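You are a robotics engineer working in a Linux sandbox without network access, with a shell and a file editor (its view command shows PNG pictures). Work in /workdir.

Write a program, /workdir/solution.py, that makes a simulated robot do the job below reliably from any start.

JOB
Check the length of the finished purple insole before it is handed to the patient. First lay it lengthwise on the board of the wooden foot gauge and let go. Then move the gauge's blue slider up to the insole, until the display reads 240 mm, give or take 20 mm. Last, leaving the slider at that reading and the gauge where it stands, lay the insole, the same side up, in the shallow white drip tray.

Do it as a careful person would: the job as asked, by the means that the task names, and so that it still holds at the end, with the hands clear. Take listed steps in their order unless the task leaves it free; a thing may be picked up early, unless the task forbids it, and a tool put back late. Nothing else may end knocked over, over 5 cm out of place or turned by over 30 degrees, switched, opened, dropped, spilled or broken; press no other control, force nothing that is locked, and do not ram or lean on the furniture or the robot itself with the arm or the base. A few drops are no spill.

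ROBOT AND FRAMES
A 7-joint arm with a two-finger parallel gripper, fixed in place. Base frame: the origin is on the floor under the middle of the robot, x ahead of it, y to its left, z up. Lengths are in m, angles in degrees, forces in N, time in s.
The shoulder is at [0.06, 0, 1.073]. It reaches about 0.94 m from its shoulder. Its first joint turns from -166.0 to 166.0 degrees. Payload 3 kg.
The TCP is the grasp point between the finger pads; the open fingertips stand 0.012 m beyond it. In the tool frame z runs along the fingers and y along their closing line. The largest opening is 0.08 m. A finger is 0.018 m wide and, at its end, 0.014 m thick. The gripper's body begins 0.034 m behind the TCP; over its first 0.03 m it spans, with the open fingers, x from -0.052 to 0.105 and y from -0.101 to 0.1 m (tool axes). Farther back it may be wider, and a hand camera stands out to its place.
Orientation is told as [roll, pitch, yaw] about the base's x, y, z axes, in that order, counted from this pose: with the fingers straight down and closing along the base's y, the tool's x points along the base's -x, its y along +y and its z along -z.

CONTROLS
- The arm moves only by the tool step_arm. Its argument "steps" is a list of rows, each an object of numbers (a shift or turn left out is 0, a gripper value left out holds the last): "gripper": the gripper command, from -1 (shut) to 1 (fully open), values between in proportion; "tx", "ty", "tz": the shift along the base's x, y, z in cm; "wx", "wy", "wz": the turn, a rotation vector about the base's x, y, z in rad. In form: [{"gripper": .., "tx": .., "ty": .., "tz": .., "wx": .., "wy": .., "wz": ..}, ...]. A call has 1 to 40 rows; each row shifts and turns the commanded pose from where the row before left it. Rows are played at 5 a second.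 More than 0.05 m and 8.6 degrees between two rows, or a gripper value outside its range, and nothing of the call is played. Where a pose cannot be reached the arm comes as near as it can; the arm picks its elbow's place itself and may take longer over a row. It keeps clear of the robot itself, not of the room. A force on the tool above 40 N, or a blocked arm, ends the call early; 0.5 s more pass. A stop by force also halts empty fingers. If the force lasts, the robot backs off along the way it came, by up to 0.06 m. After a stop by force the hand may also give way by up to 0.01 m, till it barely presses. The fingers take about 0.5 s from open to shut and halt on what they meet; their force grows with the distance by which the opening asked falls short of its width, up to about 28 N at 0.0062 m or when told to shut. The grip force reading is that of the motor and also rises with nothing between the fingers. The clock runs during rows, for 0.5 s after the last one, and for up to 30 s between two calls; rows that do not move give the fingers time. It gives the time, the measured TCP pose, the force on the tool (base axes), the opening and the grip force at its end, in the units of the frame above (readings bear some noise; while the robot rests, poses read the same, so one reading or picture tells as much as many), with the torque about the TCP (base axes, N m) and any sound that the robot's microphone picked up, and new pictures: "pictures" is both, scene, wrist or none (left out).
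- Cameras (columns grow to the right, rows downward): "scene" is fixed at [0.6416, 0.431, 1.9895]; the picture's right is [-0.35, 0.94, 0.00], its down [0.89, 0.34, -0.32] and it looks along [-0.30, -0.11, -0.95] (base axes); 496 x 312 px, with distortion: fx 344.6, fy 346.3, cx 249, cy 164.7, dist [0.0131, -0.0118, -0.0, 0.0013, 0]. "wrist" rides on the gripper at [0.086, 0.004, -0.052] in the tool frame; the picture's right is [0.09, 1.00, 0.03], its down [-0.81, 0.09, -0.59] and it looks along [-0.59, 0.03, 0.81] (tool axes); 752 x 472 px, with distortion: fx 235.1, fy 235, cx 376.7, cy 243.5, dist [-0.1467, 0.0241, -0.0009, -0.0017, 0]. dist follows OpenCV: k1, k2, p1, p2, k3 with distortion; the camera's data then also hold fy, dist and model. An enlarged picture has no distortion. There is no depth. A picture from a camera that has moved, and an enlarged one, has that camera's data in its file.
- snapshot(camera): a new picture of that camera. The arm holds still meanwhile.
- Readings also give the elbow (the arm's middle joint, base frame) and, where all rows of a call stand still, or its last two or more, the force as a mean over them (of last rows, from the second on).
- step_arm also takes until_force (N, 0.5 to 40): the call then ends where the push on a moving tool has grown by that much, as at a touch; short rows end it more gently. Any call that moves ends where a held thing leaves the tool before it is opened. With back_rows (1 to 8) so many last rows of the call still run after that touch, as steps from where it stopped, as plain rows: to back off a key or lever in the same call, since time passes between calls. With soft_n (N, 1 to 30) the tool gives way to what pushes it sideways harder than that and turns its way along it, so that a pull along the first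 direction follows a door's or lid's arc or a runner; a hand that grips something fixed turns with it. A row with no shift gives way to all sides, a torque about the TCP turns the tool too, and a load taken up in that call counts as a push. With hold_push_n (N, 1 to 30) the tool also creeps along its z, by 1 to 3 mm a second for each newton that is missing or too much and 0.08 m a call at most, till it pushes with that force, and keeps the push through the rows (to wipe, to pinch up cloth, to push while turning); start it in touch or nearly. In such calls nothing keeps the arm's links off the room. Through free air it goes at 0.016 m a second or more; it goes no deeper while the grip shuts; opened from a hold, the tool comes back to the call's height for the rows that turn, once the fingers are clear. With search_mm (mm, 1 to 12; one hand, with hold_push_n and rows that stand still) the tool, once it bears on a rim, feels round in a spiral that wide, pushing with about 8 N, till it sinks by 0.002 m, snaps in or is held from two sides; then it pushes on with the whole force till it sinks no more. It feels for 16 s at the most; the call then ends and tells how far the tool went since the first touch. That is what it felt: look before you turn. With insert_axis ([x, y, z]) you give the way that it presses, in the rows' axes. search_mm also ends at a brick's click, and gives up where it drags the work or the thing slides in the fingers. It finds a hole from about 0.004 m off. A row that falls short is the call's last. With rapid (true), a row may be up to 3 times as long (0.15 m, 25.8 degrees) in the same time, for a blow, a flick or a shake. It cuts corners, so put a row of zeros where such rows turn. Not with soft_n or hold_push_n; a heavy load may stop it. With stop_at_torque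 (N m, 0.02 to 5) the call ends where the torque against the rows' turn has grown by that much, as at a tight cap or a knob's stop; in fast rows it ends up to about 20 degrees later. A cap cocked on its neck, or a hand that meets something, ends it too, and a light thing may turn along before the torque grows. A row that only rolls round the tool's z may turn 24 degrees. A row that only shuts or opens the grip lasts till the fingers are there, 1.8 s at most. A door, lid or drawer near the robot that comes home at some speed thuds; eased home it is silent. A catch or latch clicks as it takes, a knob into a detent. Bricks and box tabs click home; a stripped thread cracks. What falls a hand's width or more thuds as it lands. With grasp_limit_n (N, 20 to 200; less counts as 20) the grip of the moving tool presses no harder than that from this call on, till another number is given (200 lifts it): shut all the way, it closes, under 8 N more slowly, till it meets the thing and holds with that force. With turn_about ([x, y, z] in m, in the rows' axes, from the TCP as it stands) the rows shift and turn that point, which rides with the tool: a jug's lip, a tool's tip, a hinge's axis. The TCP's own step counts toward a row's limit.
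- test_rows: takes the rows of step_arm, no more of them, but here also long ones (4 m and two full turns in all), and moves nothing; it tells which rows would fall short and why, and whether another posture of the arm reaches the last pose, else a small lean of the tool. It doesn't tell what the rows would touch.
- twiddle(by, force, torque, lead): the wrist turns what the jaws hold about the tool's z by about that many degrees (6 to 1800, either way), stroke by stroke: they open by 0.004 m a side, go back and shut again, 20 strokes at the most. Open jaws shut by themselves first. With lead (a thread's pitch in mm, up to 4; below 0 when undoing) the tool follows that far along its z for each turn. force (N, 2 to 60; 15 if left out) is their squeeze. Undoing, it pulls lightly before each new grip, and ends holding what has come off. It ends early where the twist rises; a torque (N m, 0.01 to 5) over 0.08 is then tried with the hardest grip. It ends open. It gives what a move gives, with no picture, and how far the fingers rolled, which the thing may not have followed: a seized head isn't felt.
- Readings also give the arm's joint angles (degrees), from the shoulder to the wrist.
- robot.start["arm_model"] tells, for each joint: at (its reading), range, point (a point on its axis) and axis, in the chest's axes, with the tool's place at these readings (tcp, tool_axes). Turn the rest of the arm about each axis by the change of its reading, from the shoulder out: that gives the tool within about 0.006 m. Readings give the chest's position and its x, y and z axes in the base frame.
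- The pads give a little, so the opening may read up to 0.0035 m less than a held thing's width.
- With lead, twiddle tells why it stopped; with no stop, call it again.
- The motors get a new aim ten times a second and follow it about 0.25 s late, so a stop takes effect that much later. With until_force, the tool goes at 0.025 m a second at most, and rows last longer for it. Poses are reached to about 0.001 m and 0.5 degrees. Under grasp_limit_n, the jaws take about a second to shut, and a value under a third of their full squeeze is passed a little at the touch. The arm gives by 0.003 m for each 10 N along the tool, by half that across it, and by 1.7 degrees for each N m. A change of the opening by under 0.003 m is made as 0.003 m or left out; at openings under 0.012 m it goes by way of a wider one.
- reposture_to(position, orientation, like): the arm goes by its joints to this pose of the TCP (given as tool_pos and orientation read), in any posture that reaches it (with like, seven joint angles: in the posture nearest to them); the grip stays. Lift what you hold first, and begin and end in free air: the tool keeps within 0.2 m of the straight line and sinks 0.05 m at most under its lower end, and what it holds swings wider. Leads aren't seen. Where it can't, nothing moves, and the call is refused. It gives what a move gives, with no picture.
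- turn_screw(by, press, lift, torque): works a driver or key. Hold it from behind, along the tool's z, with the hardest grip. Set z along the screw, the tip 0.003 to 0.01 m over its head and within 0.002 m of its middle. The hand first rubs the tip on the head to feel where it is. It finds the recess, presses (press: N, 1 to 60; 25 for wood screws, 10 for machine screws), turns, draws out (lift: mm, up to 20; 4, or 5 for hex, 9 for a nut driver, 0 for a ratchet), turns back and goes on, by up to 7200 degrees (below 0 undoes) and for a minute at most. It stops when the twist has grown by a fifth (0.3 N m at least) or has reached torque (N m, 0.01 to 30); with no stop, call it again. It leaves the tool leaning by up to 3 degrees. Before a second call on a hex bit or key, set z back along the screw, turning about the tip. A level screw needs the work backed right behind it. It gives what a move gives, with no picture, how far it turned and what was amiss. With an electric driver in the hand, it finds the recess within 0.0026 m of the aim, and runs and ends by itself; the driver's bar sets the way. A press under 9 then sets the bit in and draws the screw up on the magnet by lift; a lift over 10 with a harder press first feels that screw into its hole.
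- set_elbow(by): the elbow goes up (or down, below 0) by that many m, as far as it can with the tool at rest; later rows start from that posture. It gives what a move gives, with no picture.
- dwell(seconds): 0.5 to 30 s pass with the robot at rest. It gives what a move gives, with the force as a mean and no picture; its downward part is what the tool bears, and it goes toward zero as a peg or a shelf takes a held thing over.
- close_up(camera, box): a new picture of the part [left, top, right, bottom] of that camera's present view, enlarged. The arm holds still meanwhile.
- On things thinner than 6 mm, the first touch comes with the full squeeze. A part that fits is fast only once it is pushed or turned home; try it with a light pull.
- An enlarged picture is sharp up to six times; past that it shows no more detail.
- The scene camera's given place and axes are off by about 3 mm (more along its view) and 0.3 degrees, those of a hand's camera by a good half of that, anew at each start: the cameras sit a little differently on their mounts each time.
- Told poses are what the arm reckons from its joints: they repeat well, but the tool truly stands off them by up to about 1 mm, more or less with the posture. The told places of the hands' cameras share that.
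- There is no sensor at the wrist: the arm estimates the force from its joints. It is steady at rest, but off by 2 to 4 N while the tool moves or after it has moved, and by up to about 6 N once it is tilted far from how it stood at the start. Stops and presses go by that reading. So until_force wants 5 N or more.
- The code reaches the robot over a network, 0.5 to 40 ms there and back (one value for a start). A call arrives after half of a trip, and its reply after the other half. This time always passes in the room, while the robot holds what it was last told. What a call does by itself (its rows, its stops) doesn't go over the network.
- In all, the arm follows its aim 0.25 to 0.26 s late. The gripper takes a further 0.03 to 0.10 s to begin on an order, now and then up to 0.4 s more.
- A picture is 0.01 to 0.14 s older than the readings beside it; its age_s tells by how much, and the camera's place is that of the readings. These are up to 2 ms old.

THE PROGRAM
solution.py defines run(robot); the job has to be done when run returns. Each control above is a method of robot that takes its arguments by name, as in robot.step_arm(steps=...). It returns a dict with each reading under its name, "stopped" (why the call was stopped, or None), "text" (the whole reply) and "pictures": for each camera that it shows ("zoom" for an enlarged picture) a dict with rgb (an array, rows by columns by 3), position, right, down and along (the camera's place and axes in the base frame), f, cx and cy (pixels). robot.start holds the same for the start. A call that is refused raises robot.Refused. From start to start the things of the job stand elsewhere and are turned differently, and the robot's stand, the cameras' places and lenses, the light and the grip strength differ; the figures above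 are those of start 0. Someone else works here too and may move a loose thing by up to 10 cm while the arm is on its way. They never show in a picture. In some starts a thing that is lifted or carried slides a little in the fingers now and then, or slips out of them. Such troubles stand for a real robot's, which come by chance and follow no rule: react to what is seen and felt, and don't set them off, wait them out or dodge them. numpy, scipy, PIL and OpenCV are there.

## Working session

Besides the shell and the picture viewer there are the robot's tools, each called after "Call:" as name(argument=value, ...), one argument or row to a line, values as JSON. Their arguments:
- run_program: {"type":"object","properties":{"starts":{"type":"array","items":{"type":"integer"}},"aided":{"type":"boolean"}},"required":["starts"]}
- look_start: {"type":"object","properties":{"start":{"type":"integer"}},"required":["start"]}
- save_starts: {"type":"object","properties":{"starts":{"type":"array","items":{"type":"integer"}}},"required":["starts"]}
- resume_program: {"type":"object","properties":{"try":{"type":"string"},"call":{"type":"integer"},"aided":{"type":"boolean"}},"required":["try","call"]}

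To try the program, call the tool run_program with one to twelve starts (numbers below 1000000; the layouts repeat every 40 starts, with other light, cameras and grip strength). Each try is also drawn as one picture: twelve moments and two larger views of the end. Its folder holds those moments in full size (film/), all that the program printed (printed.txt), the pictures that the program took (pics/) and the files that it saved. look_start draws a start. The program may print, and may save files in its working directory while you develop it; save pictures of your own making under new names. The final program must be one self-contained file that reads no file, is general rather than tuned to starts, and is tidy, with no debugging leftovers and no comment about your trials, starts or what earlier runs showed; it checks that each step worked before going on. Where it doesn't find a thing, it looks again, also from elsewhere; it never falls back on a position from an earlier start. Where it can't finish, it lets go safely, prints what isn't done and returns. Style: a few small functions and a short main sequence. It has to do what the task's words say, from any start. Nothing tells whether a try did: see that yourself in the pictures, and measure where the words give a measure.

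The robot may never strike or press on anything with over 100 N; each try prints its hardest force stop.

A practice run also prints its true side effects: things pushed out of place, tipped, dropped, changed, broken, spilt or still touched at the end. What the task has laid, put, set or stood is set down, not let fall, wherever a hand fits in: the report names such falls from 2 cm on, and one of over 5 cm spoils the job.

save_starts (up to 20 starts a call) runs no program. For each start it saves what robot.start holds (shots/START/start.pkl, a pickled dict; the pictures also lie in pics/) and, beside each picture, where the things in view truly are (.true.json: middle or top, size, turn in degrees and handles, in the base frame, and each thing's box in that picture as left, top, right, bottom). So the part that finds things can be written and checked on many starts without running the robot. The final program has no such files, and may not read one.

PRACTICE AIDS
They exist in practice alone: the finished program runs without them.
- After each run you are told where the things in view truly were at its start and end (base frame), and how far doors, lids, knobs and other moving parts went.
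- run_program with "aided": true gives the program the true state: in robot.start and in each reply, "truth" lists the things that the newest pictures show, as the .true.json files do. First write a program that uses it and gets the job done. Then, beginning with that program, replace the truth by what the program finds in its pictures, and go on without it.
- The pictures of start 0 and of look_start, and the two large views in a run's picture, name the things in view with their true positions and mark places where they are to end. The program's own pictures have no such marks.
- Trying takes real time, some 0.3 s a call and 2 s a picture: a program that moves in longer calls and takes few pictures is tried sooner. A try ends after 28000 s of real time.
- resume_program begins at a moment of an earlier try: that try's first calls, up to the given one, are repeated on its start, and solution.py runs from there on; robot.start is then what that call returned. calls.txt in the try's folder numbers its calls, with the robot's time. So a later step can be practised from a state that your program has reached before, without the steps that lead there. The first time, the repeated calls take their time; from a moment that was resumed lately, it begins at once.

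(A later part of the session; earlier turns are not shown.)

View /workdir/start0/pics/000_scene.png

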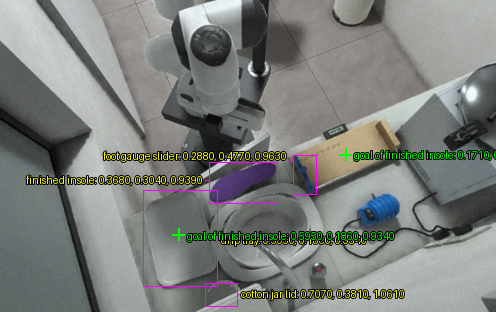

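```bash
cd /workdir/dev && cat lg sm.py; ./lg 009_start2 | cut -c1-170 | head -230
```

```text
#!/bin/bash
# usage: lg RUN
sed 's/: the force on.*//; s/j4.7 [-0-9.]* [-0-9.]* //; s/ [0-9.]*s$//; s/  */ /g' /workdir/runs/$1/log.txt | grep -Ev "fit_(gauge|insole) (0|0\.[0-5][0-9]?) "
import sys,re,glob
for d in sorted(glob.glob(f'/workdir/runs/{sys.argv[1]}_*'),key=lambda d:int(d.split('start')[1])):
    L=open(d+'/log.txt').read().split('\n'); n=0; o=[]
    for l in L:
        m=re.match(r' +#(\d+)',l)
        if m: n=m[1]
        if l.startswith('PRINT'): o.append(f"#{n} "+l[6:].replace('; the commanded pose is now the measured one','').replace('stopped in row','r')[:70])
        if 'passed its limit' in l and m: o.append(f"#{n} FORCE")
        if l.startswith('>> ease_out'): o.append(f"#{n} ease")
    print(d.split('/')[-1],' | '.join(o))
 TRUE ins [340.5 -55.8 -13.7 -0. ] tilt 0 tray [591. 24.5 -10. 75. ] gauge [-0. 0. 0. -0.] read 290.0
>> survey
 #1 snapshot
 TRUE ins [340.5 -55.8 -13.7 -0. ] tilt 0 tray [591. 24.5 -10. 75. ] gauge [-0. 0. 0. -0.] read 290.0
 == fit_gauge 0.94 [ 0.8 -0.4 7.2 -0.1 0. 0. ] read 290.0 [0. 0.]
 == fit_gauge 0.94 [ 0.8 -0.4 7. -0.1 0. 0. ] read 290.0 [0. 0.]
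 == fit_gauge 0.94 [ 0.8 -0.4 7. -0.1 0. 0. ] read 290.0 [0. 0.]
 == fit_gauge 0.94 [ 0.8 -0.4 7. -0.1 0. 0. ] read 290.0 [0. 0.]
 == fit_gauge 0.94 [ 0.8 -0.5 7. -0.1 0. 0. ] read 290.0 [0. 0.]
 #2 close_up
 TRUE ins [340.5 -55.8 -13.7 -0. ] tilt 0 tray [591. 24.5 -10. 75. ] gauge [-0. 0. 0. -0.] read 290.0
 #3 t=5.5 [141.4 -0.4 178.2 179.9 -0.1 -0.1] op 0.08 F [-2.0, -0.6, -1.0] 
 #4 t=6.2 [141.1 -0.6 178. 179.7 -0.1 -0.1] op 0.08 F [-1.5, -0.2, -1.6] 
 TRUE ins [340.5 -55.8 -13.7 -0. ] tilt 0 tray [591. 24.5 -10. 75. ] gauge [-0. 0. 0. -0.] read 290.0
 #5 t=9.4 [ 40.9 -20.7 157. 89.7 -0. -0.1] op 0.08 F [-0.4, -0.8, 0.2] 
 #6 t=10.1 [ 41. -20.7 156.9 89.9 0. 0. ] op 0.08 F [-0.5, -0.6, 0.4] 
 TRUE ins [340.5 -55.8 -13.7 -0. ] tilt 0 tray [591. 24.5 -10. 75. ] gauge [-0. 0. 0. -0.] read 290.0
 == fit_gauge 0.79 [ 1.9 -2.5 0.6 0. 0. 0. ] read 290.0 [0. 0.]
 == fit_gauge 0.79 [ 1.9 -2.5 0.5 0. 0. 0. ] read 290.0 [0. 0.]
 == fit_gauge 0.78 [ 0.8 -0.1 0.9 -0.1 0. 0. ] read 289.5 [2.5 1.5]
 #7 t=13.1 [21.2 -0.2 29.5 89.9 0. 0. ] op 0.08 F [1.4, -0.6, 0.7] 
 #8 t=17.1 [21.4 -0. 12.8 90. 0. 0. ] op 0.08 F [-0.7, 0.0, 0.2] touch stopped in row 17
 #9 t=18.3 [21.3 -0.1 12.8 90. 0. 0. ] op 0.08 F [-0.9, -1.2, 1.9] touch stopped in row 3
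 #10 t=19.6 [ 21.8 -0.3 142.3 90. 0. 0. ] op 0.08 F [-1.2, -0.9, -0.9] 
 == fit_gauge 0.9 [ 0.8 1.2 11.9 -0. 0. 0. ] read 289.5 [0. 0.]
 == survey mount [ 2.5 1.5 -0.9] [ 0.8 -0.1 0. -0.1 0. 0. ]
>> lay_on_gauge
>> pick
>> locate_insole
 #11 snapshot
 TRUE ins [340.5 -55.8 -13.7 -0. ] tilt 0 tray [591. 24.5 -10. 75. ] gauge [-0. 0. 0. -0.] read 290.0
 == fit_insole 0.66 [ 343.5 -50. -14. -179.9 0. 0. ] 1.0
 == fit_insole 0.98 [338.6 -55.4 -14. 0.2 0. 0. ] 1.0
 #12 t=21.9 [277.9 -75.5 150.8 90. -0.1 0.1] op 0.08 F [1.0, 0.1, -0.4] 
 #13 t=22.6 [277.3 -75.1 151. 90. 0. 0. ] op 0.08 F [0.8, -0.3, -0.8] 
 TRUE ins [340.5 -55.8 -13.7 -0. ] tilt 0 tray [591. 24.5 -10. 75. ] gauge [-0. 0. 0. -0.] read 290.0
 == fit_insole 0.98 [340.7 -55.6 -14. 0.2 0. 0. ] 1.0
 == fit_insole 0.99 [340.7 -55.6 -14. 0.2 0. 0. ] 0.997
 == fit_insole 0.77 [293.9 -73.7 28.2 157.2 45.1 -85.6] 1.0
 == fit_insole 0.99 [341.3 -56.2 -12.9 0.8 1. -0.5] 1.0
 == fit_insole 0.99 [340.7 -55.6 -14. 0.2 0. 0. ] 1.0
>> straddle
 #14 t=24.1 [277.3 -75.1 151. 90. 0. 0. ] op 0.0699 F [1.1, -0.5, -1.0] 
 #15 t=27.6 [291.3 -54.8 60.3 175.1 -9.9 0. ] op 0.0699 F [0.0, 0.8, 1.0] 
 #16 t=30.3 [290.4 -56. 20.5 175.1 -9.9 0.1] op 0.0699 F [-1.9, -0.7, 0.5] touch 
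 #17 t=31.0 [290.5 -56. 20.5 175.1 -9.9 0.1] op 0.0699 F [-1.9, -0.4, 0.2] 
 TRUE ins [340.5 -55.8 -13.7 -0. ] tilt 0 tray [591. 24.5 -10. 75. ] gauge [-0. 0. 0. -0.] read 290.0
 == fit_insole 0.86 [338.3 -56.8 -14. 0.3 0. 0. ] 1.0
 #18 t=33.9 [290.3 -55.5 9.8 175.6 -9.9 0. ] op 0.0699 F [-1.8, 0.1, 2.2] touch stopped in row 11
 #19 t=35.2 [290.3 -55.5 9.5 175.6 -9.9 -0.4] op 0.0699 F [-1.4, 0.6, 1.3] touch stopped in row 4
 #20 t=35.9 [290.3 -55.5 9.8 175.6 -10.2 -0.1] op 0.0699 F [-1.3, 0.3, 1.2] 
>> ease_out
 #21 t=36.6 [290.8 -56.2 39.9 175.6 -10.2 -0.1] op 0.0699 F [-0.9, 1.0, -2.0] 
 #22 t=37.9 [290.6 -56. 39.8 175.6 -10.2 -0.1] op 0.0 F [-1.1, 0.9, -1.6] 
 #23 t=39.0 [346. -54.8 35.8 180. 0.1 0.2] op 0.0 F [-0.4, -0.1, -1.0] 
 #24 t=43.8 [345.4 -55.1 8.7 180. -0.2 -0.2] op 0.0 F [-1.5, -1.2, 1.2] touch stopped in row 22
 #25 t=45.1 [345.4 -55.2 8.6 180. -0.2 -0.4] op 0.0 F [-1.9, -0.8, 1.8] touch stopped in row 4
 #26 t=47.0 [345.5 -64.3 8.7 180. 0. -0.2] op 0.0 F [-1.7, 0.5, 5.2] 
 #27 t=48.1 [345.7 -65.3 87.6 180. 0.1 0. ] op 0.0 F [-0.7, -1.5, -1.5] 
>> locate_insole
 #28 t=51.2 [280.9 -76.2 149.6 89.9 -0.3 -0.1] op 0.0 F [-0.9, 0.6, -1.4] 
 #29 t=52.0 [281.1 -76.1 149.5 90.1 -0.2 0. ] op 0.0 F [-1.1, 0.4, -1.4] 
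 TRUE ins [340.9 -65. -13.7 -0. ] tilt 0 tray [591. 24.5 -10. 75. ] gauge [-0. 0. 0. -0.] read 290.0
 == fit_insole 0.77 [294.2 -82. 29.6 158.8 44.9 -83.9] 1.0
 == fit_insole 0.99 [340.7 -64.8 -13.9 -0.2 -0.1 -1.2] 1.0
 == fit_insole 0.99 [341. -64.4 -14.6 -0.3 0. 0. ] 1.0
>> straddle
 #30 t=53.5 [281. -76.2 149.4 90.1 -0.2 0. ] op 0.0701 F [-1.1, 0.7, -1.4] 
 #31 t=57.0 [290.1 -63.4 60.1 174.8 -10. 0. ] op 0.0701 F [0.2, -0.3, 0.9] 
 #32 t=59.7 [291.8 -64.2 19.2 174.8 -10. 0. ] op 0.0701 F [-1.6, 1.2, 0.0] touch 
 #33 t=60.5 [291.7 -64.1 19.5 174.8 -10. 0. ] op 0.0701 F [-1.8, 1.1, -0.2] 
 TRUE ins [340.9 -65. -13.7 -0. ] tilt 0 tray [591. 24.5 -10. 75. ] gauge [-0. 0. 0. -0.] read 290.0
 == fit_insole 0.8 [336.9 -65.7 -14.6 -0.2 0. 0. ] 1.0
 #34 t=64.4 [291.4 -64.3 0.2 174.8 -10. 0. ] op 0.0701 F [-1.4, 0.3, 1.7] touch stopped in row 17
 #35 t=65.5 [291.5 -64. 0.2 174.8 -10. 0. ] op 0.0701 F [-1.3, 0.6, 1.0] touch stopped in row 3
 #36 t=66.2 [291.5 -64. 0.2 174.8 -10. 0. ] op 0.0701 F [-1.2, 0.2, 0.9] 
 #37 t=67.3 [291.5 -64.1 0.2 174.4 -10. 0. ] op 0.0617 F [-1.0, 1.2, 0.4] 
>> carry
 #38 t=68.5 [289.8 -56. 26.1 174.4 -10. 0. ] op 0.0617 F [-1.4, -0.8, -1.5] 
 #39 t=69.2 [289.7 -56.2 25.8 174.4 -10. 0. ] op 0.0617 F [-1.3, -1.0, -1.7] 
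 TRUE ins [339. -57.2 12.3 -1. ] tilt 0 tray [591. 24.5 -10. 75. ] gauge [-0. 0. 0. -0.] read 290.0
 == fit_insole 0.91 [340. -58.5 12.3 -0.8 0.2 1.3] 1.0
>> carry
 #40 t=70.6 [289.2 -28. 29.9 174.7 -9.7 1.2] op 0.0617 F [-0.1, 0.5, -1.1] 
 #41 t=71.3 [289.2 -28. 29.9 174.7 -9.7 1.2] op 0.0617 F [-0.4, 0.3, -1.2] 
 TRUE ins [338.6 -28.9 16.3 -0. ] tilt 1 tray [591. 24.5 -10. 75. ] gauge [-0. 0. 0. -0.] read 290.0
 == fit_insole 0.9 [340.1 -30.2 16.4 -0.3 0. 0.2] 1.0
>> carry
 #42 t=75.7 [-43.4 4.1 77.5 175.2 -9.7 1.2] op 0.0617 F [1.0, 1.5, -1.1] 
 #43 t=76.4 [-44.4 3.3 77.7 175.2 -9.7 1.2] op 0.0617 F [0.4, 1.7, -1.2] 
 TRUE ins [ 5.1 3.4 64.3 -0. ] tilt 1 tray [591. 24.5 -10. 75. ] gauge [-0. 0. 0. -0.] read 290.0
 == fit_insole 0.91 [ 4.8 1.8 63.9 0.4 -0.1 -0.5] 1.0
>> carry
 #44 t=78.2 [-46.2 3.7 28.6 174.7 -9.7 1.2] op 0.0617 F [-0.3, 0.9, -1.1] 
 #45 t=78.9 [-46.2 3.7 28.9 174.7 -9.7 1.3] op 0.0617 F [-0.2, 0.9, -1.3] 
 TRUE ins [ 2.9 2.7 15.3 -0. ] tilt 1 tray [591. 24.5 -10. 75. ] gauge [-0. 0. 0. -0.] read 290.0
 == fit_insole 0.94 [ 2.9 2.3 15.5 0.1 0.1 -1.2] 1.0
>> set_down
 #46 t=79.9 [-59.5 3.4 21.6 174.9 -9.8 0.1] op 0.0617 F [-1.0, 0.6, -0.9] 
 #47 t=82.4 [-59.5 3.7 14.2 174.8 -9.8 0. ] op 0.0617 F [-1.0, 0.5, -1.6] touch stopped in row 10
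 #48 t=83.7 [-59.6 3.5 14.2 174.9 -9.8 0. ] op 0.0617 F [-0.8, 0.2, -1.3] touch stopped in row 4
 #49 t=84.5 [-59.8 3.3 14.7 174.9 -9.8 0.1] op 0.0617 F [-1.1, 0.4, -2.4] 
 #50 t=85.6 [-59.9 3.2 14.7 174.9 -9.8 0.1] op 0.0716 F [-1.1, 0.4, -2.1] 
 #51 t=87.5 [-59.1 3.4 115.7 174.9 -9.8 0.1] op 0.0716 F [-0.8, 1.0, -0.9] 
>> read_gauge
 #52 t=90.7 [ 41.2 -20.4 148.4 89.6 0.1 -0.4] op 0.0716 F [-0.5, 0.0, -0.5] 
 #53 t=91.4 [ 41. -20.6 148.8 89.7 -0. -0.3] op 0.0716 F [-0.3, 0.2, -0.3] 
 TRUE ins [-10.5 2.5 0.3 -0. ] tilt 0 tray [591. 24.5 -10. 75. ] gauge [-0. 0. 0. -0.] read 290.0
 == fit_gauge 0.76 [ 0.5 0. 0. -0. 0. 0. ] read 290.0 [0. 0.]
 == fit_gauge 0.76 [ 0.5 0. 0. -0. 0. 0. ] read 290.0 [0. 0.]
>> locate_insole
 #54 t=92.5 [ 40.9 -17.2 150.7 90.3 0.3 0. ] op 0.0716 F [-0.5, -0.3, -0.6] 
 #55 t=93.2 [ 40.6 -17.4 150.5 90.2 0.2 0.1] op 0.0716 F [-0.1, -0.2, -0.8] 
 TRUE ins [-10.5 2.5 0.3 -0. ] tilt 0 tray [591. 24.5 -10. 75. ] gauge [-0. 0. 0. -0.] read 290.0
 == fit_insole 0.75 [-30.2 -33.7 59.9 168.7 20. 14.9] 1.0
 == fit_insole 0.99 [-10.4 2.9 0.1 -0.3 0. -0.8] 1.0
 == fit_insole 0.98 [-10.6 3.2 -0.4 -0.3 0. 0. ] 1.0
>> lies_on_board
>> measure
>> lies_on_board
>> read_gauge
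 #56 t=94.1 [ 40.2 -20.7 149.7 89.7 -0.1 -0.3] op 0.0716 F [1.0, 0.4, -0.8] 
 #57 t=94.8 [ 40.3 -20.5 149.5 89.7 -0.1 -0.3] op 0.0716 F [0.8, 0.2, -0.8] 
 TRUE ins [-10.5 2.5 0.3 -0. ] tilt 0 tray [591. 24.5 -10. 75. ] gauge [-0. 0. 0. -0.] read 290.0
 == fit_gauge 0.76 [ 0.4 0.3 0. -0. 0. 0. ] read 290.0 [0. 0.]
 == fit_gauge 0.76 [ 0.4 0.3 0. -0. 0. 0. ] read 290.0 [0. 0.]
>> move_slider
 #58 t=96.3 [ 40.2 -20.6 149.5 89.7 -0.1 -0.3] op 0.0446 F [1.1, 0.3, -0.8] 
 #59 t=97.8 [161.5 0.5 73.8 90. -0.1 0.6] op 0.0446 F [-1.7, 0.0, -1.2] 
 #60 t=102.2 [162.4 0.2 47.6 89.9 0. -0.2] op 0.0446 F [-1.4, -0.6, -1.0] touch 
 #61 t=103.3 [162.1 0.2 47.6 89.9 0. -0.2] op 0.0196 F [-1.5, 0.0, -0.9] 
 #62 t=106.6 [109. 0.6 47.8 90. 0.1 -0.2] op 0.0196 F [1.2, 0.8, -0.7] 
 #63 t=107.7 [108.6 0.4 47.6 90. 0.1 -0.2] op 0.0445 F [0.2, 0.5, -0.5] 
 #64 t=108.6 [108.5 0.3 97.5 90. 0.1 -0.2] op 0.0445 F [0.3, -0.3, -1.4] 
>> read_gauge
 #65 t=109.7 [ 40. -19.7 149.6 90. 0. -0.3] op 0.0445 F [-0.6, -0.6, 0.8] 
 #66 t=110.5 [ 40.2 -19.7 149.7 90. 0.1 -0.2] op 0.0445 F [-0.7, -0.6, 1.0] 
 TRUE ins [-14.8 2.6 0.3 -0. ] tilt 0 tray [591. 24.5 -10. 75. ] gauge [ 1.4 -0. 0. -0. ] read 236.7
 == fit_gauge 0.61 [0.6 0.5 0. 0. 0. 0. ] read 237.1 [0. 0.]
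 == fit_gauge 0.61 [0.6 0.5 0. 0. 0. 0. ] read 237.0 [0. 0.]
>> locate_insole
 #67 t=111.6 [ 40.5 -17.1 150.6 90. -0.3 0.1] op 0.0445 F [-1.6, 0.3, 0.9] 
 #68 t=112.3 [ 40.6 -17. 150.6 90. -0.3 0.1] op 0.0445 F [-1.6, 0.1, 0.8] 
 TRUE ins [-14.8 2.6 0.3 -0. ] tilt 0 tray [591. 24.5 -10. 75. ] gauge [ 1.4 -0. 0. -0. ] read 236.7
 == fit_insole 0.74 [-32.8 -35.3 63.2 168.6 19.8 16.4] 1.0
 == fit_insole 0.98 [-14.7 2.4 1.4 -0.2 -0.1 -1.5] 1.0
 == fit_insole 0.97 [-14.9 3. 0.3 -0.2 0. 0. ] 1.0
>> lies_on_board
>> lay_in_tray
>> locate_tray
 #69 snapshot
 TRUE ins [-14.8 2.6 0.3 -0. ] tilt 0 tray [591. 24.5 -10. 75. ] gauge [ 1.4 -0. 0. -0. ] read 236.7
 == match_tray 0.78 [588.6 20.6 -6. 75. 0. 0. ]
 == match_tray 1.07 [587.6 20.9 -6. 76. 0. 0. ]
 #70 t=116.6 [527.9 0.7 150.7 90.4 0. 0.2] op 0.0445 F [-0.6, -1.4, 0.1] 
 #71 t=117.3 [527.5 0.5 150.5 90.3 0. 0.1] op 0.0445 F [-0.8, -1.5, 0.3] 
 TRUE ins [-14.8 2.6 0.3 -0. ] tilt 0 tray [591. 24.5 -10. 75. ] gauge [ 1.4 -0. 0. -0. ] read 236.7
 == match_tray 0.84 [591.3 23.1 -6. 76. 0. 0. ]
 == match_tray 1.11 [591.5 24.1 -6. 75. 0. 0. ]
>> pick
>> locate_insole
 #72 t=121.2 [ 40.7 -16.9 150.7 90.1 0. -0.2] op 0.0445 F [-0.4, -1.5, -0.5] 
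 #73 t=121.9 [ 40.4 -17.2 150.5 90.2 0. -0.1] op 0.0445 F [-0.9, -1.2, -0.8] 
 TRUE ins [-14.8 2.6 0.3 -0. ] tilt 0 tray [591. 24.5 -10. 75. ] gauge [ 1.4 -0. 0. -0. ] read 236.7
 == fit_insole 0.74 [-32.8 -35.1 63.5 168.6 19.9 16.5] 1.0
 == fit_insole 0.98 [-14.5 2.5 1.5 -0.1 -0. -1.7] 1.0
 == fit_insole 0.97 [-14.9 3.2 0.3 -0.2 0. 0. ] 1.0
>> straddle
 #74 t=123.2 [ 40.4 -17.2 150.4 90.2 0. -0.1] op 0.0695 F [-0.9, -1.4, -0.7] 
 #75 t=126.8 [-64.6 4.9 74.4 174.6 -10. 0.2] op 0.0695 F [-0.5, 0.6, -0.5] 
 #76 t=129.3 [-64.6 3.3 34.8 174.6 -10. 0.3] op 0.0695 F [0.0, -0.6, -0.9] touch 
 #77 t=130.0 [-64.6 3.4 34.7 174.6 -10. 0.3] op 0.0695 F [0.1, -0.6, -1.1] 
 TRUE ins [-14.8 2.6 0.3 -0. ] tilt 0 tray [591. 24.5 -10. 75. ] gauge [ 1.4 -0. 0. -0. ] read 236.7
 == fit_insole 0.95 [-16.2 2.1 0.3 -0. 0. 0. ] 1.0
 #78 t=134.2 [-64.3 3.1 14.2 175. -9.9 -0.1] op 0.0695 F [0.6, 0.9, 0.1] touch stopped in row 18
 #79 t=135.7 [-64.3 3.1 14.3 175. -9.9 -0.1] op 0.0695 F [-0.1, 1.3, 0.8] touch stopped in row 4
 #80 t=136.4 [-64.3 3.2 14.2 175. -9.9 -0.1] op 0.0695 F [-0.1, 1.5, -0.2] 
 #81 t=137.5 [-64.4 3. 14.3 175. -9.9 -0.1] op 0.0617 F [0.0, 1.9, -0.3] 
>> carry
 #82 t=139.4 [-66.4 10.7 77.8 175. -9.9 -0.1] op 0.0617 F [0.2, 0.4, -1.1] 
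 #83 t=140.1 [-66.5 10.8 77.6 175. -9.9 -0.1] op 0.0617 F [0.3, 0.3, -1.1] 
 TRUE ins [-16.6 10.5 64.3 -0. ] tilt 0 tray [591. 24.5 -10. 75. ] gauge [ 0.7 0.7 0. -0. ] read 236.8
 == fit_insole 0.9 [-17.5 9.4 63.7 0.2 0.1 0.5] 1.0
>> tray_goal
>> carry
 #84 t=144.9 [292.1 -26.9 32.5 174.5 -9.8 0.1] op 0.0617 F [-0.5, -0.2, -0.5] 
 #85 t=145.6 [292. -26.8 32.3 174.5 -9.7 0.2] op 0.0617 F [-0.3, -0.1, -0.5] 
 TRUE ins [341.5 -27.5 18.3 -0. ] tilt 0 tray [591. 24.5 -10. 75. ] gauge [ 0.7 0.7 0. -0. ] read 236.8
 == fit_insole 0.89 [342.9 -28.8 18.7 -0.3 -0.1 0.1] 1.0
>> carry
 #86 t=148.0 [466.2 -27.9 31.9 174.9 -9.6 0.5] op 0.0617 F [-1.7, 1.3, -0.5] 
 #87 t=148.7 [466.1 -28. 31. 174.9 -9.6 0.6] op 0.0617 F [-1.3, 1.3, -1.3] 
 TRUE ins [515.5 -28. 17.3 -0. ] tilt 1 tray [591. 24.5 -10. 75. ] gauge [ 0.7 0.7 0. -0. ] read 236.8
 == fit_insole 0.93 [516.2 -29.3 17.2 0.3 -0.2 -0.8] 1.0
>> carry
 #88 t=151.7 [581.3 74.8 29.6 94. -10.3 -0.6] op 0.0617 F [0.1, -0.3, -1.7] 
 #89 t=152.4 [581.7 74.5 29.2 94. -10. -0.2] op 0.0617 F [-0.7, -0.4, -1.5] 
 TRUE ins [588.9 25.3 15.3 -81. ] tilt 0 tray [591. 24.5 -10. 75. ] gauge [ 0.7 0.7 0. -0. ] read 236.8
 == fit_insole 0.93 [588.4 24.8 14.9 -80.7 0.2 -0.1] 1.0
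>> set_down
 #90 t=153.4 [580.6 72.7 12. 93.5 -9.7 -0.5] op 0.0617 F [0.5, -0.1, -1.2] 
 #91 t=156.1 [580.7 74.2 4.2 93.5 -9.8 -0.1] op 0.0617 F [-1.6, 0.1, -1.7] touch stopped in row 11
 #92 t=157.4 [580.7 74.1 4.2 93.5 -10.1 -0.4] op 0.0617 F [-2.0, 0.6, 0.6] touch stopped in row 4
 #93 t=158.2 [580.7 73.9 4.9 93.5 -10.1 -0.5] op 0.0617 F [-1.6, 0.8, -1.7] 
 #94 t=159.3 [580.7 73.9 4.9 93.5 -10.1 -0.5] op 0.0716 F [-1.6, 0.4, -1.2] 
 #95 t=161.2 [580.6 73.7 105.2 93.5 -10.1 -0.5] op 0.0716 F [-2.1, -0.4, -2.5] 
>> locate_tray
 #96 t=162.3 [531.8 4.5 150.4 90.2 -0.1 -0.1] op 0.0716 F [-1.2, 0.4, 0.3] 
 #97 t=163.0 [531.8 4.8 150.1 90.2 0.1 0.1] op 0.0716 F [-1.2, 1.0, 0.5] 
 TRUE ins [588.1 24.6 -9.7 -82. ] tilt 0 tray [591. 24.5 -10. 75. ] gauge [ 0.7 0.7 0. -0. ] read 236.8
 == match_tray 0.9 [591.5 24.1 -6. 75. 0. 0. ]
 == match_tray 1.15 [591.8 25. -6. 75. 0. 0. ]
>> locate_insole
 #98 t=164.4 [527.3 3.9 150.2 90.2 0. 0. ] op 0.0716 F [-1.3, 0.5, -0.2] 
 #99 t=165.1 [527.4 4. 150.1 90.2 0. 0.1] op 0.0716 F [-1.1, 0.3, 0.0] 
 TRUE ins [588.1 24.6 -9.7 -82. ] tilt 0 tray [591. 24.5 -10. 75. ] gauge [ 0.7 0.7 0. -0. ] read 236.8
 == fit_insole 0.79 [557.7 23.3 58. 95.6 15. 21.5] 1.0
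 == fit_insole 0.98 [588. 24.6 -10.4 -81.4 0.3 0.1] 1.0
 == fit_insole 0.98 [587.9 24.7 -10.2 -81.5 0. 0. ] 1.0
PRINT margin -0.022304667242514037
PRINT Done.
```

```bash
cd /workdir/dev && for d in ../runs/00[89]_* ../runs/01*_*; do n=$(basename $d); echo -n "$n: "; ./lg $n | grep -A1 ">> set_down" | grep "#" | sed 's/op.*//; s/ t=[0-9.]*//' | tr '\n' ' '; echo; done; python sm.py 011
```

```text
008_start1:  #78 [-58.2 5.2 22.5 176. -9.2 2.3]   #121 [587.9 66.4 12.8 119.1 -7.6 2.3]  
008_start12:  #96 [-53.6 6.2 22.1 175.4 -9.9 1.5]   #139 [610.5 78.5 13.7 107.7 -10.4 2.1]  
008_start5:  #46 [-57.1 4.1 22.3 174.7 -10.5 2.5]   #89 [585.8 87.8 13.3 109.6 -10.4 3. ]  
009_start0:  #46 [-62.2 2.8 21. 175.1 -10. -0.2]   #90 [564.6 72. 11.2 102.6 -9.9 -0.5]  
009_start2:  #46 [-59.5 3.4 21.6 174.9 -9.8 0.1]   #90 [580.6 72.7 12. 93.5 -9.7 -0.5]  
009_start23:  #46 [-63.6 3.2 19.5 174.5 -9.8 -0.2]   #90 [594.6 66.6 10.9 111.9 -10.3 -0.7]  
009_start3:  #76 [-60.1 3.7 22.2 175. -10.3 -0.8]   #120 [589.3 93.4 12. 110.7 -7.8 -0.4]  
009_start31:  #49 [-67.3 2.3 19.6 176.5 -6.5 -0.7]   #94 [586.7 96.5 10.1 111.1 -7. 0.2]  
009_start4:  #46 [-62.8 3.3 21.8 175. -9.1 -0.7]  
009_start6:  #46 [-62.5 2.3 20.5 174.7 -9.7 0.2]   #90 [585.6 68.4 11. 115.7 -9.6 -0.9]  
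009_start7:  #46 [-62.6 2.2 21.4 175.3 -9.7 0.4]   #90 [594.1 87.8 11.3 99.4 -9.9 -0.4]  
009_start8:  #30 [-74.2 4.2 19.3 177.3 0.7 2.5]  
009_start9:  #46 [-62. 3.9 20.9 174.8 -10. -1. ]   #90 [594.9 82.5 11.7 112.7 -10.1 -0.4]  
010_start10: 
010_start11: 
010_start4:  #63 [-62.9 2.9 19.1 175. -9.7 -0.1]   #124 [581.6 80.7 9. 102.5 -10.8 -0.5]  
010_start8: 
011_start10:  #80 [-62.9 3. 22.5 174.5 -9.7 1.4]   #226 [586.6 79.9 7.1 114.2 -10.2 -0.6]  
011_start11: 
011_start13:  #77 [-62.8 2. 16.2 176.7 -8.8 -0.3]   #105 [-63.1 2.9 19.4 174.9 -10. -1. ]   #207 [587.4 93.9 9.6 109.1 -10. -0.3]  
011_start14:  #137 [-64.3 1.7 19.8 175.9 -9.3 -1.1]   #200 [587.8 96.7 6.9 109.1 -10.2 -0.8]  
011_start15: 
011_start8:  #137 [-64. 3.7 20. 176.5 -7.6 0.7]   #283 [583.6 99.2 7.1 112.4 -7.2 -0.2]  
011_start8 #27 lay_on_gauge: TEST DROP | #41 lay_on_gauge: the fingers missed the insole | #55 lay_on_gauge: r 5: the held thing left the tool | #70 lay_on_gauge: r 2: the held thing left the tool | #84 lay_on_gauge: the fingers missed the insole | #97 lay_on_gauge: the fingers missed the insole | #109 ease | #172 FORCE | #175 lay_in_tray: TEST DROP | #190 ease | #207 ease | #229 lay_in_tray: TEST DROP | #244 ease | #262 lay_in_tray: the fingers missed the insole | #292 margin -0.02222016313588529 | #292 Done.
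011_start10 #21 ease | #44 lay_on_gauge: TEST DROP | #58 lay_on_gauge: the fingers missed the insole | #119 lay_in_tray: TEST DROP | #134 ease | #151 ease | #169 lay_in_tray: the fingers missed the insole | #189 lay_in_tray: TEST DROP | #205 lay_in_tray: the fingers missed the insole | #235 margin -0.021318295599190823 | #235 Done.
011_start11 #21 ease | #44 lay_on_gauge: TEST DROP | #53 lay_on_gauge: the insole has been moved | #57 lay_on_gauge: the insole is not seen | #64 FORCE | #64 lay_on_gauge: r 12: the force on the tool passed its limit at 54 N (th | #70 FORCE | #70 lay_on_gauge: r 12: the force on the tool passed its limit at 42 N (th | #76 FORCE | #76 lay_on_gauge: r 11: the force on the tool passed its limit at 40 N (th | #82 FORCE | #82 lay_on_gauge: r 12: the force on the tool passed its limit at 48 N (th | #88 FORCE | #88 lay_on_gauge: r 12: the force on the tool passed its limit at 40 N (th | #94 FORCE | #94 lay_on_gauge: r 12: the force on the tool passed its limit at 49 N (th | #96 Not done: lay_on_gauge, measure, lay_in_tray
011_start13 #27 lay_on_gauge: TEST DROP | #41 lay_on_gauge: r 6: the held thing left the tool | #55 lay_on_gauge: r 7: the held thing left the tool | #80 FORCE | #80 lay_on_gauge: r 1: the force on the tool passed its limit at 40 N (the | #142 lay_in_tray: r 5: the held thing left the tool | #161 lay_in_tray: TEST DROP | #186 lay_in_tray: TEST DROP | #216 margin -0.022859390716137268 | #216 Done.
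011_start14 #21 ease | #44 lay_on_gauge: TEST DROP | #57 ease | #74 ease | #91 ease | #98 lay_on_gauge: there is no room for the fingers beside the insole | #115 lay_on_gauge: TEST DROP | #176 lay_in_tray: TEST DROP | #209 margin -0.021218784511013944 | #209 Done.
011_start15 #21 ease | #42 lay_on_gauge: r 4: the held thing left the tool | #55 ease | #78 lay_on_gauge: TEST DROP | #85 FORCE | #85 lay_on_gauge: r 10: the force on the tool passed its limit at 80 N (th | #91 FORCE | #91 lay_on_gauge: r 29: the force on the tool passed its limit at 50 N (th | #97 FORCE | #97 lay_on_gauge: r 11: the force on the tool passed its limit at 63 N (th | #103 FORCE | #103 lay_on_gauge: r 10: the force on the tool passed its limit at 70 N (th | #104 FORCE | #109 FORCE | #109 lay_on_gauge: r 10: the force on the tool passed its limit at 61 N (th | #115 FORCE | #115 lay_on_gauge: r 10: the force on the tool passed its limit at 59 N (th | #121 FORCE | #121 lay_on_gauge: r 10: the force on the tool passed its limit at 70 N (th | #123 Not done: lay_on_gauge, measure, lay_in_tray
```

```bash
cd /workdir/dev && ./lg 009_start31 | sed 's/ tray .*//' | sed -n '/>> straddle/,/>> read_gauge/p' | tail -42 | cut -c1-150; echo; ./lg 009_start8 | sed 's/ tray .*//' | grep -n "#2[0-9]\|#3[0-2]\|TRUE\|!!" | head -40 | cut -c1-150
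```

```text
 #86 t=148.7 [-67. 11.3 75.6 174.6 -9.9 0. ] op 0.0616 F [-0.2, 1.2, -0.4] 
 #87 t=149.5 [-67.2 11.2 75.5 174.5 -10. 0. ] op 0.0616 F [-0.4, 1.2, -0.5] 
 TRUE ins [-17.1 10.2 62.3 -0.3] tilt 0
 == fit_insole 0.9 [-18.1 9.6 61.9 -0.5 0.2 0.4] 1.0
>> tray_goal
>> carry
 #88 t=154.2 [289.5 -28.2 29.8 174.6 -9.8 0.3] op 0.0616 F [0.2, 1.3, 1.3] 
 #89 t=155.0 [289.3 -28.3 29.8 174.7 -9.8 0.4] op 0.0616 F [0.0, 1.5, 1.5] 
 TRUE ins [339. -28.6 16.3 -0.3] tilt 0
 == fit_insole 0.93 [340.2 -29. 16.3 0.2 0.3 -0.9] 1.0
>> carry
 #90 t=157.6 [486.1 -30.1 29.6 174.5 -9.6 -0.6] op 0.0616 F [-1.2, 1.0, 0.9] 
 #91 t=158.3 [485.8 -30.2 29.7 174.5 -9.6 -0.6] op 0.0616 F [-1.3, 1.2, 1.0] 
 TRUE ins [535.1 -30.6 16.3 -0.3] tilt 1
 == fit_insole 0.93 [536.8 -31. 16.3 -0.2 -0.1 -0.1] 1.0
>> carry
 #92 t=160.9 [588.3 95.1 27.3 108.9 -9.8 -0.8] op 0.0612 F [-0.8, -0.1, 1.3] 
 #93 t=161.7 [587.9 95.2 27.2 108.8 -9.9 -0.7] op 0.0612 F [-0.2, -0.4, 0.8] 
 TRUE ins [606.1 46. 12.3 -69.3] tilt 3
 == fit_insole 0.92 [606.6 45.4 11.8 -68.7 2.7 0.9] 1.0
>> set_down
 #94 t=162.7 [586.7 96.5 10.1 111.1 -7. 0.2] op 0.0612 F [0.7, 0.4, 1.5] 
 #95 t=164.9 [586.3 97.1 2.7 111. -7. 0.1] op 0.0612 F [-0.8, 0.4, 3.0] touch stopped in row 8
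 #96 t=166.3 [586.3 97.1 2.7 111. -7. 0.2] op 0.0612 F [-0.9, 0.1, 3.0] touch stopped in row 4
 #97 t=167.0 [586.1 96.8 3.5 111. -7. 0.2] op 0.0612 F [-0.4, -0.1, 1.7] 
 #98 t=168.0 [586. 96.8 3.5 111.1 -7.3 -0.2] op 0.0712 F [-0.3, 0.2, 1.3] 
 #99 t=169.9 [585. 96.7 103.6 111.1 -7.3 -0.1] op 0.0712 F [0.2, 0.8, 0.1] 
>> locate_tray
 #100 t=171.3 [552.8 29. 149.1 90.1 0.1 0.3] op 0.0712 F [0.3, 1.4, 0.5] 
 #101 t=172.1 [552.6 29.3 148.9 90. 0. 0.3] op 0.0712 F [0.5, 1.2, 1.0] 
 TRUE ins [606.2 48.9 -10.7 -67.3] tilt 0
 == match_tray 1.0 [611.3 48.4 -7.2 89.8 0. 0. ]
 == match_tray 1.2 [612.3 48.4 -7.2 89.8 0. 0. ]
>> locate_insole
 #102 t=173.4 [546.7 27. 148.1 90. 0.3 -0.1] op 0.0712 F [1.1, 0.3, 0.7] 
 #103 t=174.2 [547.1 27.2 148.3 90. 0.3 -0.1] op 0.0712 F [1.1, 0.7, 1.0] 
 TRUE ins [606.2 48.9 -10.7 -67.3] tilt 0
 == fit_insole 0.77 [566.3 44.6 55.3 104.8 17.8 16.5] 1.0
 == fit_insole 0.98 [607.7 48.2 -11.5 -66.4 0.9 0.5] 1.0
 == fit_insole 0.98 [607.1 48.5 -10.8 -66.9 0. 0. ] 1.0
PRINT margin -0.021639180837073016
PRINT Done.

1: TRUE ins [317.4 -62.9 -14.7 179.9] tilt 0
4: TRUE ins [317.4 -62.9 -14.7 179.9] tilt 0
11: TRUE ins [317.4 -62.9 -14.7 179.9] tilt 0
14: TRUE ins [317.4 -62.9 -14.7 179.9] tilt 0
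17: TRUE ins [317.4 -62.9 -14.7 179.9] tilt 0
31: TRUE ins [317.4 -62.9 -14.7 179.9] tilt 0
35: TRUE ins [317.4 -62.9 -14.7 179.9] tilt 0
46: TRUE ins [317.4 -62.9 -14.7 179.9] tilt 0
50: #20 t=35.9 [366.5 -62.4 -1. -4.8 -10.3 0.3] op 0.0692 F [1.3, 0.6, 0.7] 
51: #21 t=37.5 [366.3 -62.8 -0.7 -5.2 -10.3 0.2] op 0.0619 F [0.5, 0.9, 1.8] 
53: #22 t=38.6 [364. -55.3 24.6 -5.2 -10.3 0.2] op 0.0619 F [0.4, 1.0, 0.9] 
54: #23 t=39.3 [364. -55.3 24.4 -5.2 -10.3 0.3] op 0.0619 F [0.5, 1.1, 0.7] 
55: TRUE ins [315.2 -55.6 10.3 179.9] tilt 0
58: #24 t=45.6 [265.4 -28.5 29.3 173.8 -10.2 -0.2] op 0.0612 F [1.3, 0.1, 1.3] 
59: #25 t=46.3 [265.4 -28.5 29.2 173.8 -10.2 -0.2] op 0.0612 F [1.4, 0.0, 1.3] 
60: TRUE ins [317.4 -31.6 13.3 -4.1] tilt 3
63: #26 t=51.2 [-49. 4. 75.3 177.8 -6.9 1.4] op 0.0597 F [-0.3, 2.2, -1.1] 
64: #27 t=51.9 [-48.9 3.9 75.3 177.8 -6.9 1.4] op 0.0597 F [-0.3, 2.3, -1.1] 
65: TRUE ins [11. 4. 55.3 -0.1] tilt 7
68: #28 t=53.9 [-59.1 3.2 27.7 177.3 0. 2.2] op 0.0597 F [1.0, 1.8, 1.8] 
69: #29 t=54.6 [-58.8 3.2 27.7 177.3 0. 2.3] op 0.0597 F [1.1, 1.7, 1.7] 
70: TRUE ins [ 1.7 2.7 15.3 -0.1] tilt 0
73: #30 t=55.5 [-74.2 4.2 19.3 177.3 0.7 2.5] op 0.0597 F [0.3, 0.3, 0.7] 
74: #31 t=57.5 [-74. 3.5 13.5 177.3 0.6 2.4] op 0.0597 F [0.0, 0.7, 1.7] touch stopped in row 7
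75: #32 t=58.6 [-74. 3.5 13.5 177.3 0.6 2.4] op 0.0597 F [-0.6, 0.2, 0.5] touch stopped in row 3
82: TRUE ins [-13.2 3.3 -0.7 -0.1] tilt 0
88: TRUE ins [-13.2 3.3 -0.7 -0.1] tilt 0
98: TRUE ins [-13.2 3.3 -0.7 -0.1] tilt 0
112: TRUE ins [-18.2 3. -0.7 -0.1] tilt 0
118: TRUE ins [-18.2 3. -0.7 -0.1] tilt 0
126: TRUE ins [-18.2 3. -0.7 -0.1] tilt 0
131: TRUE ins [-18.2 3. -0.7 -0.1] tilt 0
138: TRUE ins [-18.2 3. -0.7 -0.1] tilt 0
147: TRUE ins [-18.2 3. -0.7 -0.1] tilt 0
149: !! straddle the insole has been moved
150: !! pick the insole has been moved
151: !! lay_in_tray the insole has been moved
160: TRUE ins [-18.2 3. -0.7 -0.1] tilt 0
167: TRUE ins [-18.2 3. -0.7 -0.1] tilt 0
176: TRUE ins [-18.2 3. -0.7 -0.1] tilt 0
```

```bash
cd /workdir/dev && ./lg 011_start13 | sed 's/ tray .*//' | sed -n '/#36 /,/#84 /p' | cut -c1-150; cat ../runs/011_start13/printed.txt | tail -20
```

```text
 #36 t=67.4 [ 199.6 -89.9 34.3 -168.4 -15.3 -7.7] op 0.0691 F [0.5, -0.1, 0.6] 
 TRUE ins [246. -74.9 -6.7 15. ] tilt 7
 == fit_insole 0.95 [248.1 -75.1 -7. 15.2 3.5 7.1] 1.0
 #37 t=68.6 [ 202.5 -89.6 28.4 -168.7 -14. -6.6] op 0.0691 F [1.2, -1.1, 0.3] touch 
 #38 t=72.5 [ 199.8 -87.3 4.4 -168.6 -14. -7.1] op 0.0691 F [0.5, -0.5, 0.9] touch 
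 #39 t=73.2 [ 199.8 -87.3 4.5 -168.6 -14. -7.1] op 0.0691 F [0.5, -0.5, 1.0] 
 #40 t=74.3 [ 199.8 -87.3 4.5 -168.6 -14. -7.1] op 0.0625 F [0.4, -0.5, 0.9] 
>> carry
 #41 t=75.8 [ 198.1 -81.5 60.8 -168.6 -13.9 -7.1] op 0.0469 F [1.4, -0.3, -0.6] stopped in row 6: the held thing left the tool; th 
 !! carry stopped in row 6: the held thing left the tool; the commanded pose is now the measured one
 !! pick stopped in row 6: the held thing left the tool; the commanded pose is now the measured one
 !! lay_on_gauge stopped in row 6: the held thing left the tool; the commanded pose is now the measured one
PRINT lay_on_gauge: stopped in row 6: the held thing left the tool; the commanded pose is now the measured one
>> let_go
 #42 t=76.7 [ 198.2 -81.6 60.4 -168.6 -13.9 -7.1] op 0.0077 F [-0.3, -2.0, 0.5] 
 #43 t=77.8 [ 198.2 -81.4 60.8 -168.6 -13.9 -7.1] op 0.0398 F [-0.1, -2.0, 0.0] 
 #44 t=79.3 [ 197.6 -82.1 128.4 -168.6 -13.9 -7.1] op 0.0398 F [0.9, 0.9, 0.7] 
>> lay_on_gauge
>> pick
>> locate_insole
 #45 t=82.8 [187.8 -87.9 148. 89.9 0.1 -0.1] op 0.0398 F [1.1, -0.9, -1.0] 
 #46 t=83.5 [187.9 -87.9 148. 89.9 0.1 -0.1] op 0.0398 F [1.7, -0.7, -0.9] 
 TRUE ins [241.8 -76.4 -6.7 17. ] tilt 7
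 == fit_insole 0.69 [194.1 -96.6 14.1 176.8 45.3 -69.9] 1.0
 == fit_insole 0.97 [239.6 -75.9 -7.7 16.3 2.8 8.3] 1.0
 == fit_insole 0.84 [235.1 -78.5 -5.4 15.8 0. 0. ] 1.0
>> straddle
 #47 t=84.8 [187.9 -87.9 148. 89.9 0.1 -0.1] op 0.0697 F [1.8, -0.6, -0.9] 
 #48 t=88.7 [ 197.7 -98.4 67.9 -167.2 -13.4 -8.2] op 0.0697 F [0.2, -0.8, 0.5] 
 #49 t=91.2 [ 194. -91.9 28.4 -167.3 -13.4 -8.1] op 0.0697 F [0.9, 0.2, 1.2] touch 
 #50 t=91.9 [ 194.1 -92. 28.5 -167.3 -13.4 -8.2] op 0.0697 F [1.0, 0.0, 1.2] 
 TRUE ins [241.8 -76.4 -6.7 17. ] tilt 7
 == fit_insole 0.94 [243.5 -76.2 -7.2 16.6 3.5 7. ] 1.0
 #51 t=92.9 [ 198.4 -92. 27.9 -167.4 -14.3 -7.1] op 0.0697 F [0.0, -1.1, 1.8] touch 
 #52 t=96.8 [ 195.8 -90.5 5.9 -167.2 -13.9 -6.5] op 0.0697 F [1.3, -0.5, 0.9] touch 
 #53 t=97.5 [ 196. -90.3 6.2 -167.2 -13.9 -6.5] op 0.0697 F [1.0, -0.4, 0.8] 
 #54 t=98.6 [ 196. -90.3 6.2 -167.2 -13.9 -6.6] op 0.0625 F [1.0, -0.4, 0.8] 
>> carry
 #55 t=100.3 [ 194.6 -82.7 65.7 -167.2 -13.9 -6.6] op 0.0387 F [0.8, -0.3, 0.1] stopped in row 7: the held thing left the tool; th 
 !! carry stopped in row 7: the held thing left the tool; the commanded pose is now the measured one
 !! pick stopped in row 7: the held thing left the tool; the commanded pose is now the measured one
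 !! lay_on_gauge stopped in row 7: the held thing left the tool; the commanded pose is now the measured one
PRINT lay_on_gauge: stopped in row 7: the held thing left the tool; the commanded pose is now the measured one
>> let_go
 #56 t=101.2 [ 194.6 -82.8 65.7 -167.2 -13.8 -6.5] op 0.007 F [0.6, 0.0, -0.7] 
 #57 t=102.3 [ 194.6 -82.8 65.7 -167.2 -13.8 -6.5] op 0.04 F [0.6, 0.1, -0.7] 
 #58 t=103.8 [ 194.3 -83. 128.9 -167.2 -13.8 -6.5] op 0.04 F [0.7, -0.3, 0.6] 
>> lay_on_gauge
>> pick
>> locate_insole
 #59 t=107.4 [182.3 -87. 148. 89.6 -0.1 -0.1] op 0.04 F [0.7, -0.6, 0.8] 
 #60 t=108.1 [182.3 -87. 148.2 89.8 -0.1 -0.1] op 0.04 F [0.6, -0.7, 0.8] 
 TRUE ins [234.7 -73.8 -6.7 17. ] tilt 8
 == fit_insole 0.74 [189.9 -97.8 22.8 177.3 45.3 -72.6] 1.0
 == fit_insole 0.97 [232.9 -74.4 -7.1 16.6 3.3 7.9] 1.0
 == fit_insole 0.84 [227.9 -77. -5.2 16. 0. 0. ] 1.0
>> straddle
 #61 t=109.3 [182.3 -87.1 148.2 89.8 -0.1 -0.1] op 0.0691 F [0.6, -0.6, 0.7] 
 #62 t=113.2 [ 190.5 -96.5 68.8 -166.9 -13.9 -8. ] op 0.0691 F [1.9, 0.1, 0.7] 
 #63 t=115.8 [ 187.6 -90.2 30.4 -167.1 -13.9 -7.4] op 0.0691 F [-0.6, -0.1, 1.3] touch 
 #64 t=116.5 [ 187.6 -90.3 30.5 -167.1 -13.9 -7.4] op 0.0691 F [-0.6, -0.1, 1.3] 
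 TRUE ins [234.7 -73.8 -6.7 17. ] tilt 8
 == fit_insole 0.93 [236.6 -74.7 -6.8 16.8 3.7 7.3] 1.0
 #65 t=117.4 [ 191. -91. 28.3 -167.1 -13.9 -7.4] op 0.0691 F [0.1, 0.2, 1.4] touch 
 #66 t=121.3 [ 189. -88.8 6.8 -167.2 -14.4 -6.9] op 0.0691 F [0.4, -0.1, 1.0] touch 
 #67 t=122.0 [ 189.1 -88.7 7. -167.2 -14.4 -6.9] op 0.0691 F [0.5, -0.2, 1.0] 
 #68 t=123.1 [ 189.1 -88.7 7.1 -166.8 -14.4 -7. ] op 0.0625 F [0.1, -0.7, 1.0] 
>> carry
 #69 t=125.0 [ 186.6 -81.8 76.3 -166.8 -14.4 -6.9] op 0.0625 F [0.8, -0.5, -0.8] 
 #70 t=125.7 [ 186.3 -81.8 76.2 -166.8 -14.4 -6.9] op 0.0625 F [0.9, -0.3, -0.2] 
 TRUE ins [232.3 -67.6 62.3 17. ] tilt 8
 == fit_insole 0.9 [232.8 -67.3 62.2 17.1 3.8 6.2] 1.0
>> carry
 #71 t=127.5 [183.3 -29.8 77.5 174.9 -10.2 -1. ] op 0.0625 F [0.7, -0.6, -0.2] 
 #72 t=128.2 [183.3 -29.9 77.4 174.4 -10.2 -1. ] op 0.0625 F [1.9, 0.4, -0.1] 
 TRUE ins [231.7 -30.1 67.3 -1. ] tilt 1
 == fit_insole 0.9 [233.4 -31.6 67.1 -0.6 0.2 1.2] 1.0
>> carry
 #73 t=130.5 [-44.8 3. 72.4 174.9 -9.9 0.1] op 0.0618 F [0.5, -0.4, -0.3] 
 #74 t=131.2 [-44.1 3.2 72.4 174.8 -10. 0.1] op 0.0618 F [1.6, -0.5, 0.3] 
 TRUE ins [ 4.9 0.9 62.3 -2. ] tilt 1
 == fit_insole 0.9 [ 5.8 0. 61.4 -2.2 1. -0.1] 1.0
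>> carry
 #75 t=133.0 [-50.3 2.2 24.1 176.7 -8.7 0.2] op 0.0618 F [0.5, -0.3, -0.5] 
 #76 t=133.7 [-50. 2.2 23.9 176.7 -8.7 0.2] op 0.0618 F [0.2, -0.2, -0.5] 
 TRUE ins [-0.8 2.1 15.3 -1. ] tilt 1
 == fit_insole 0.91 [ 0.7 1.1 14.6 -0.3 -0.2 -0.3] 1.0
>> set_down
 #77 t=134.7 [-62.8 2. 16.2 176.7 -8.8 -0.3] op 0.0618 F [2.2, -0.2, 0.4] 
 #78 t=136.5 [-62.5 2.3 12.3 176.7 -8.8 0. ] op 0.0618 F [1.1, -2.6, 5.4] touch stopped in row 7
 #79 t=137.7 [-62.1 2.3 12.7 176.6 -8.8 0.1] op 0.0618 F [2.5, -0.4, 0.3] touch stopped in row 3
 #80 t=138.6 [-62.3 2.1 12.5 176.7 -8.8 0.1] op 0.0618 F [0.9, -0.1, 0.1] stopped in row 1
 !! set_down stopped in row 1
 !! lay_on_gauge stopped in row 1
PRINT lay_on_gauge: stopped in row 1
>> let_go
 #81 t=139.5 [-62.3 2.2 12.4 176.7 -8.8 0.1] op 0.0618 F [0.4, -1.7, 0.2] 
 #82 t=140.8 [-62.4 2.3 13. 176.7 -8.8 0. ] op 0.0618 F [0.3, -0.9, 0.3] touch stopped in row 4
 #83 t=141.9 [-62.4 2.3 12.6 176.7 -8.8 0.1] op 0.0719 F [-0.1, 0.2, 0.6] 
 #84 t=144.0 [-62.3 1.7 128.2 176.7 -8.8 0. ] op 0.0719 F [1.0, 0.0, -0.2] 
lay_on_gauge: TEST DROP
lay_on_gauge: stopped in row 6: the held thing left the tool; the commanded pose is now the measured one
lay_on_gauge: stopped in row 7: the held thing left the tool; the commanded pose is now the measured one
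lay_on_gauge: stopped in row 1: the force on the tool passed its limit at 40 N (the readings are from after the stop); the commanded pose is now the measured one
lay_in_tray: stopped in row 5: the held thing left the tool; the commanded pose is now the measured one
lay_in_tray: TEST DROP
lay_in_tray: TEST DROP
margin -0.022859390716137268
Done.
```

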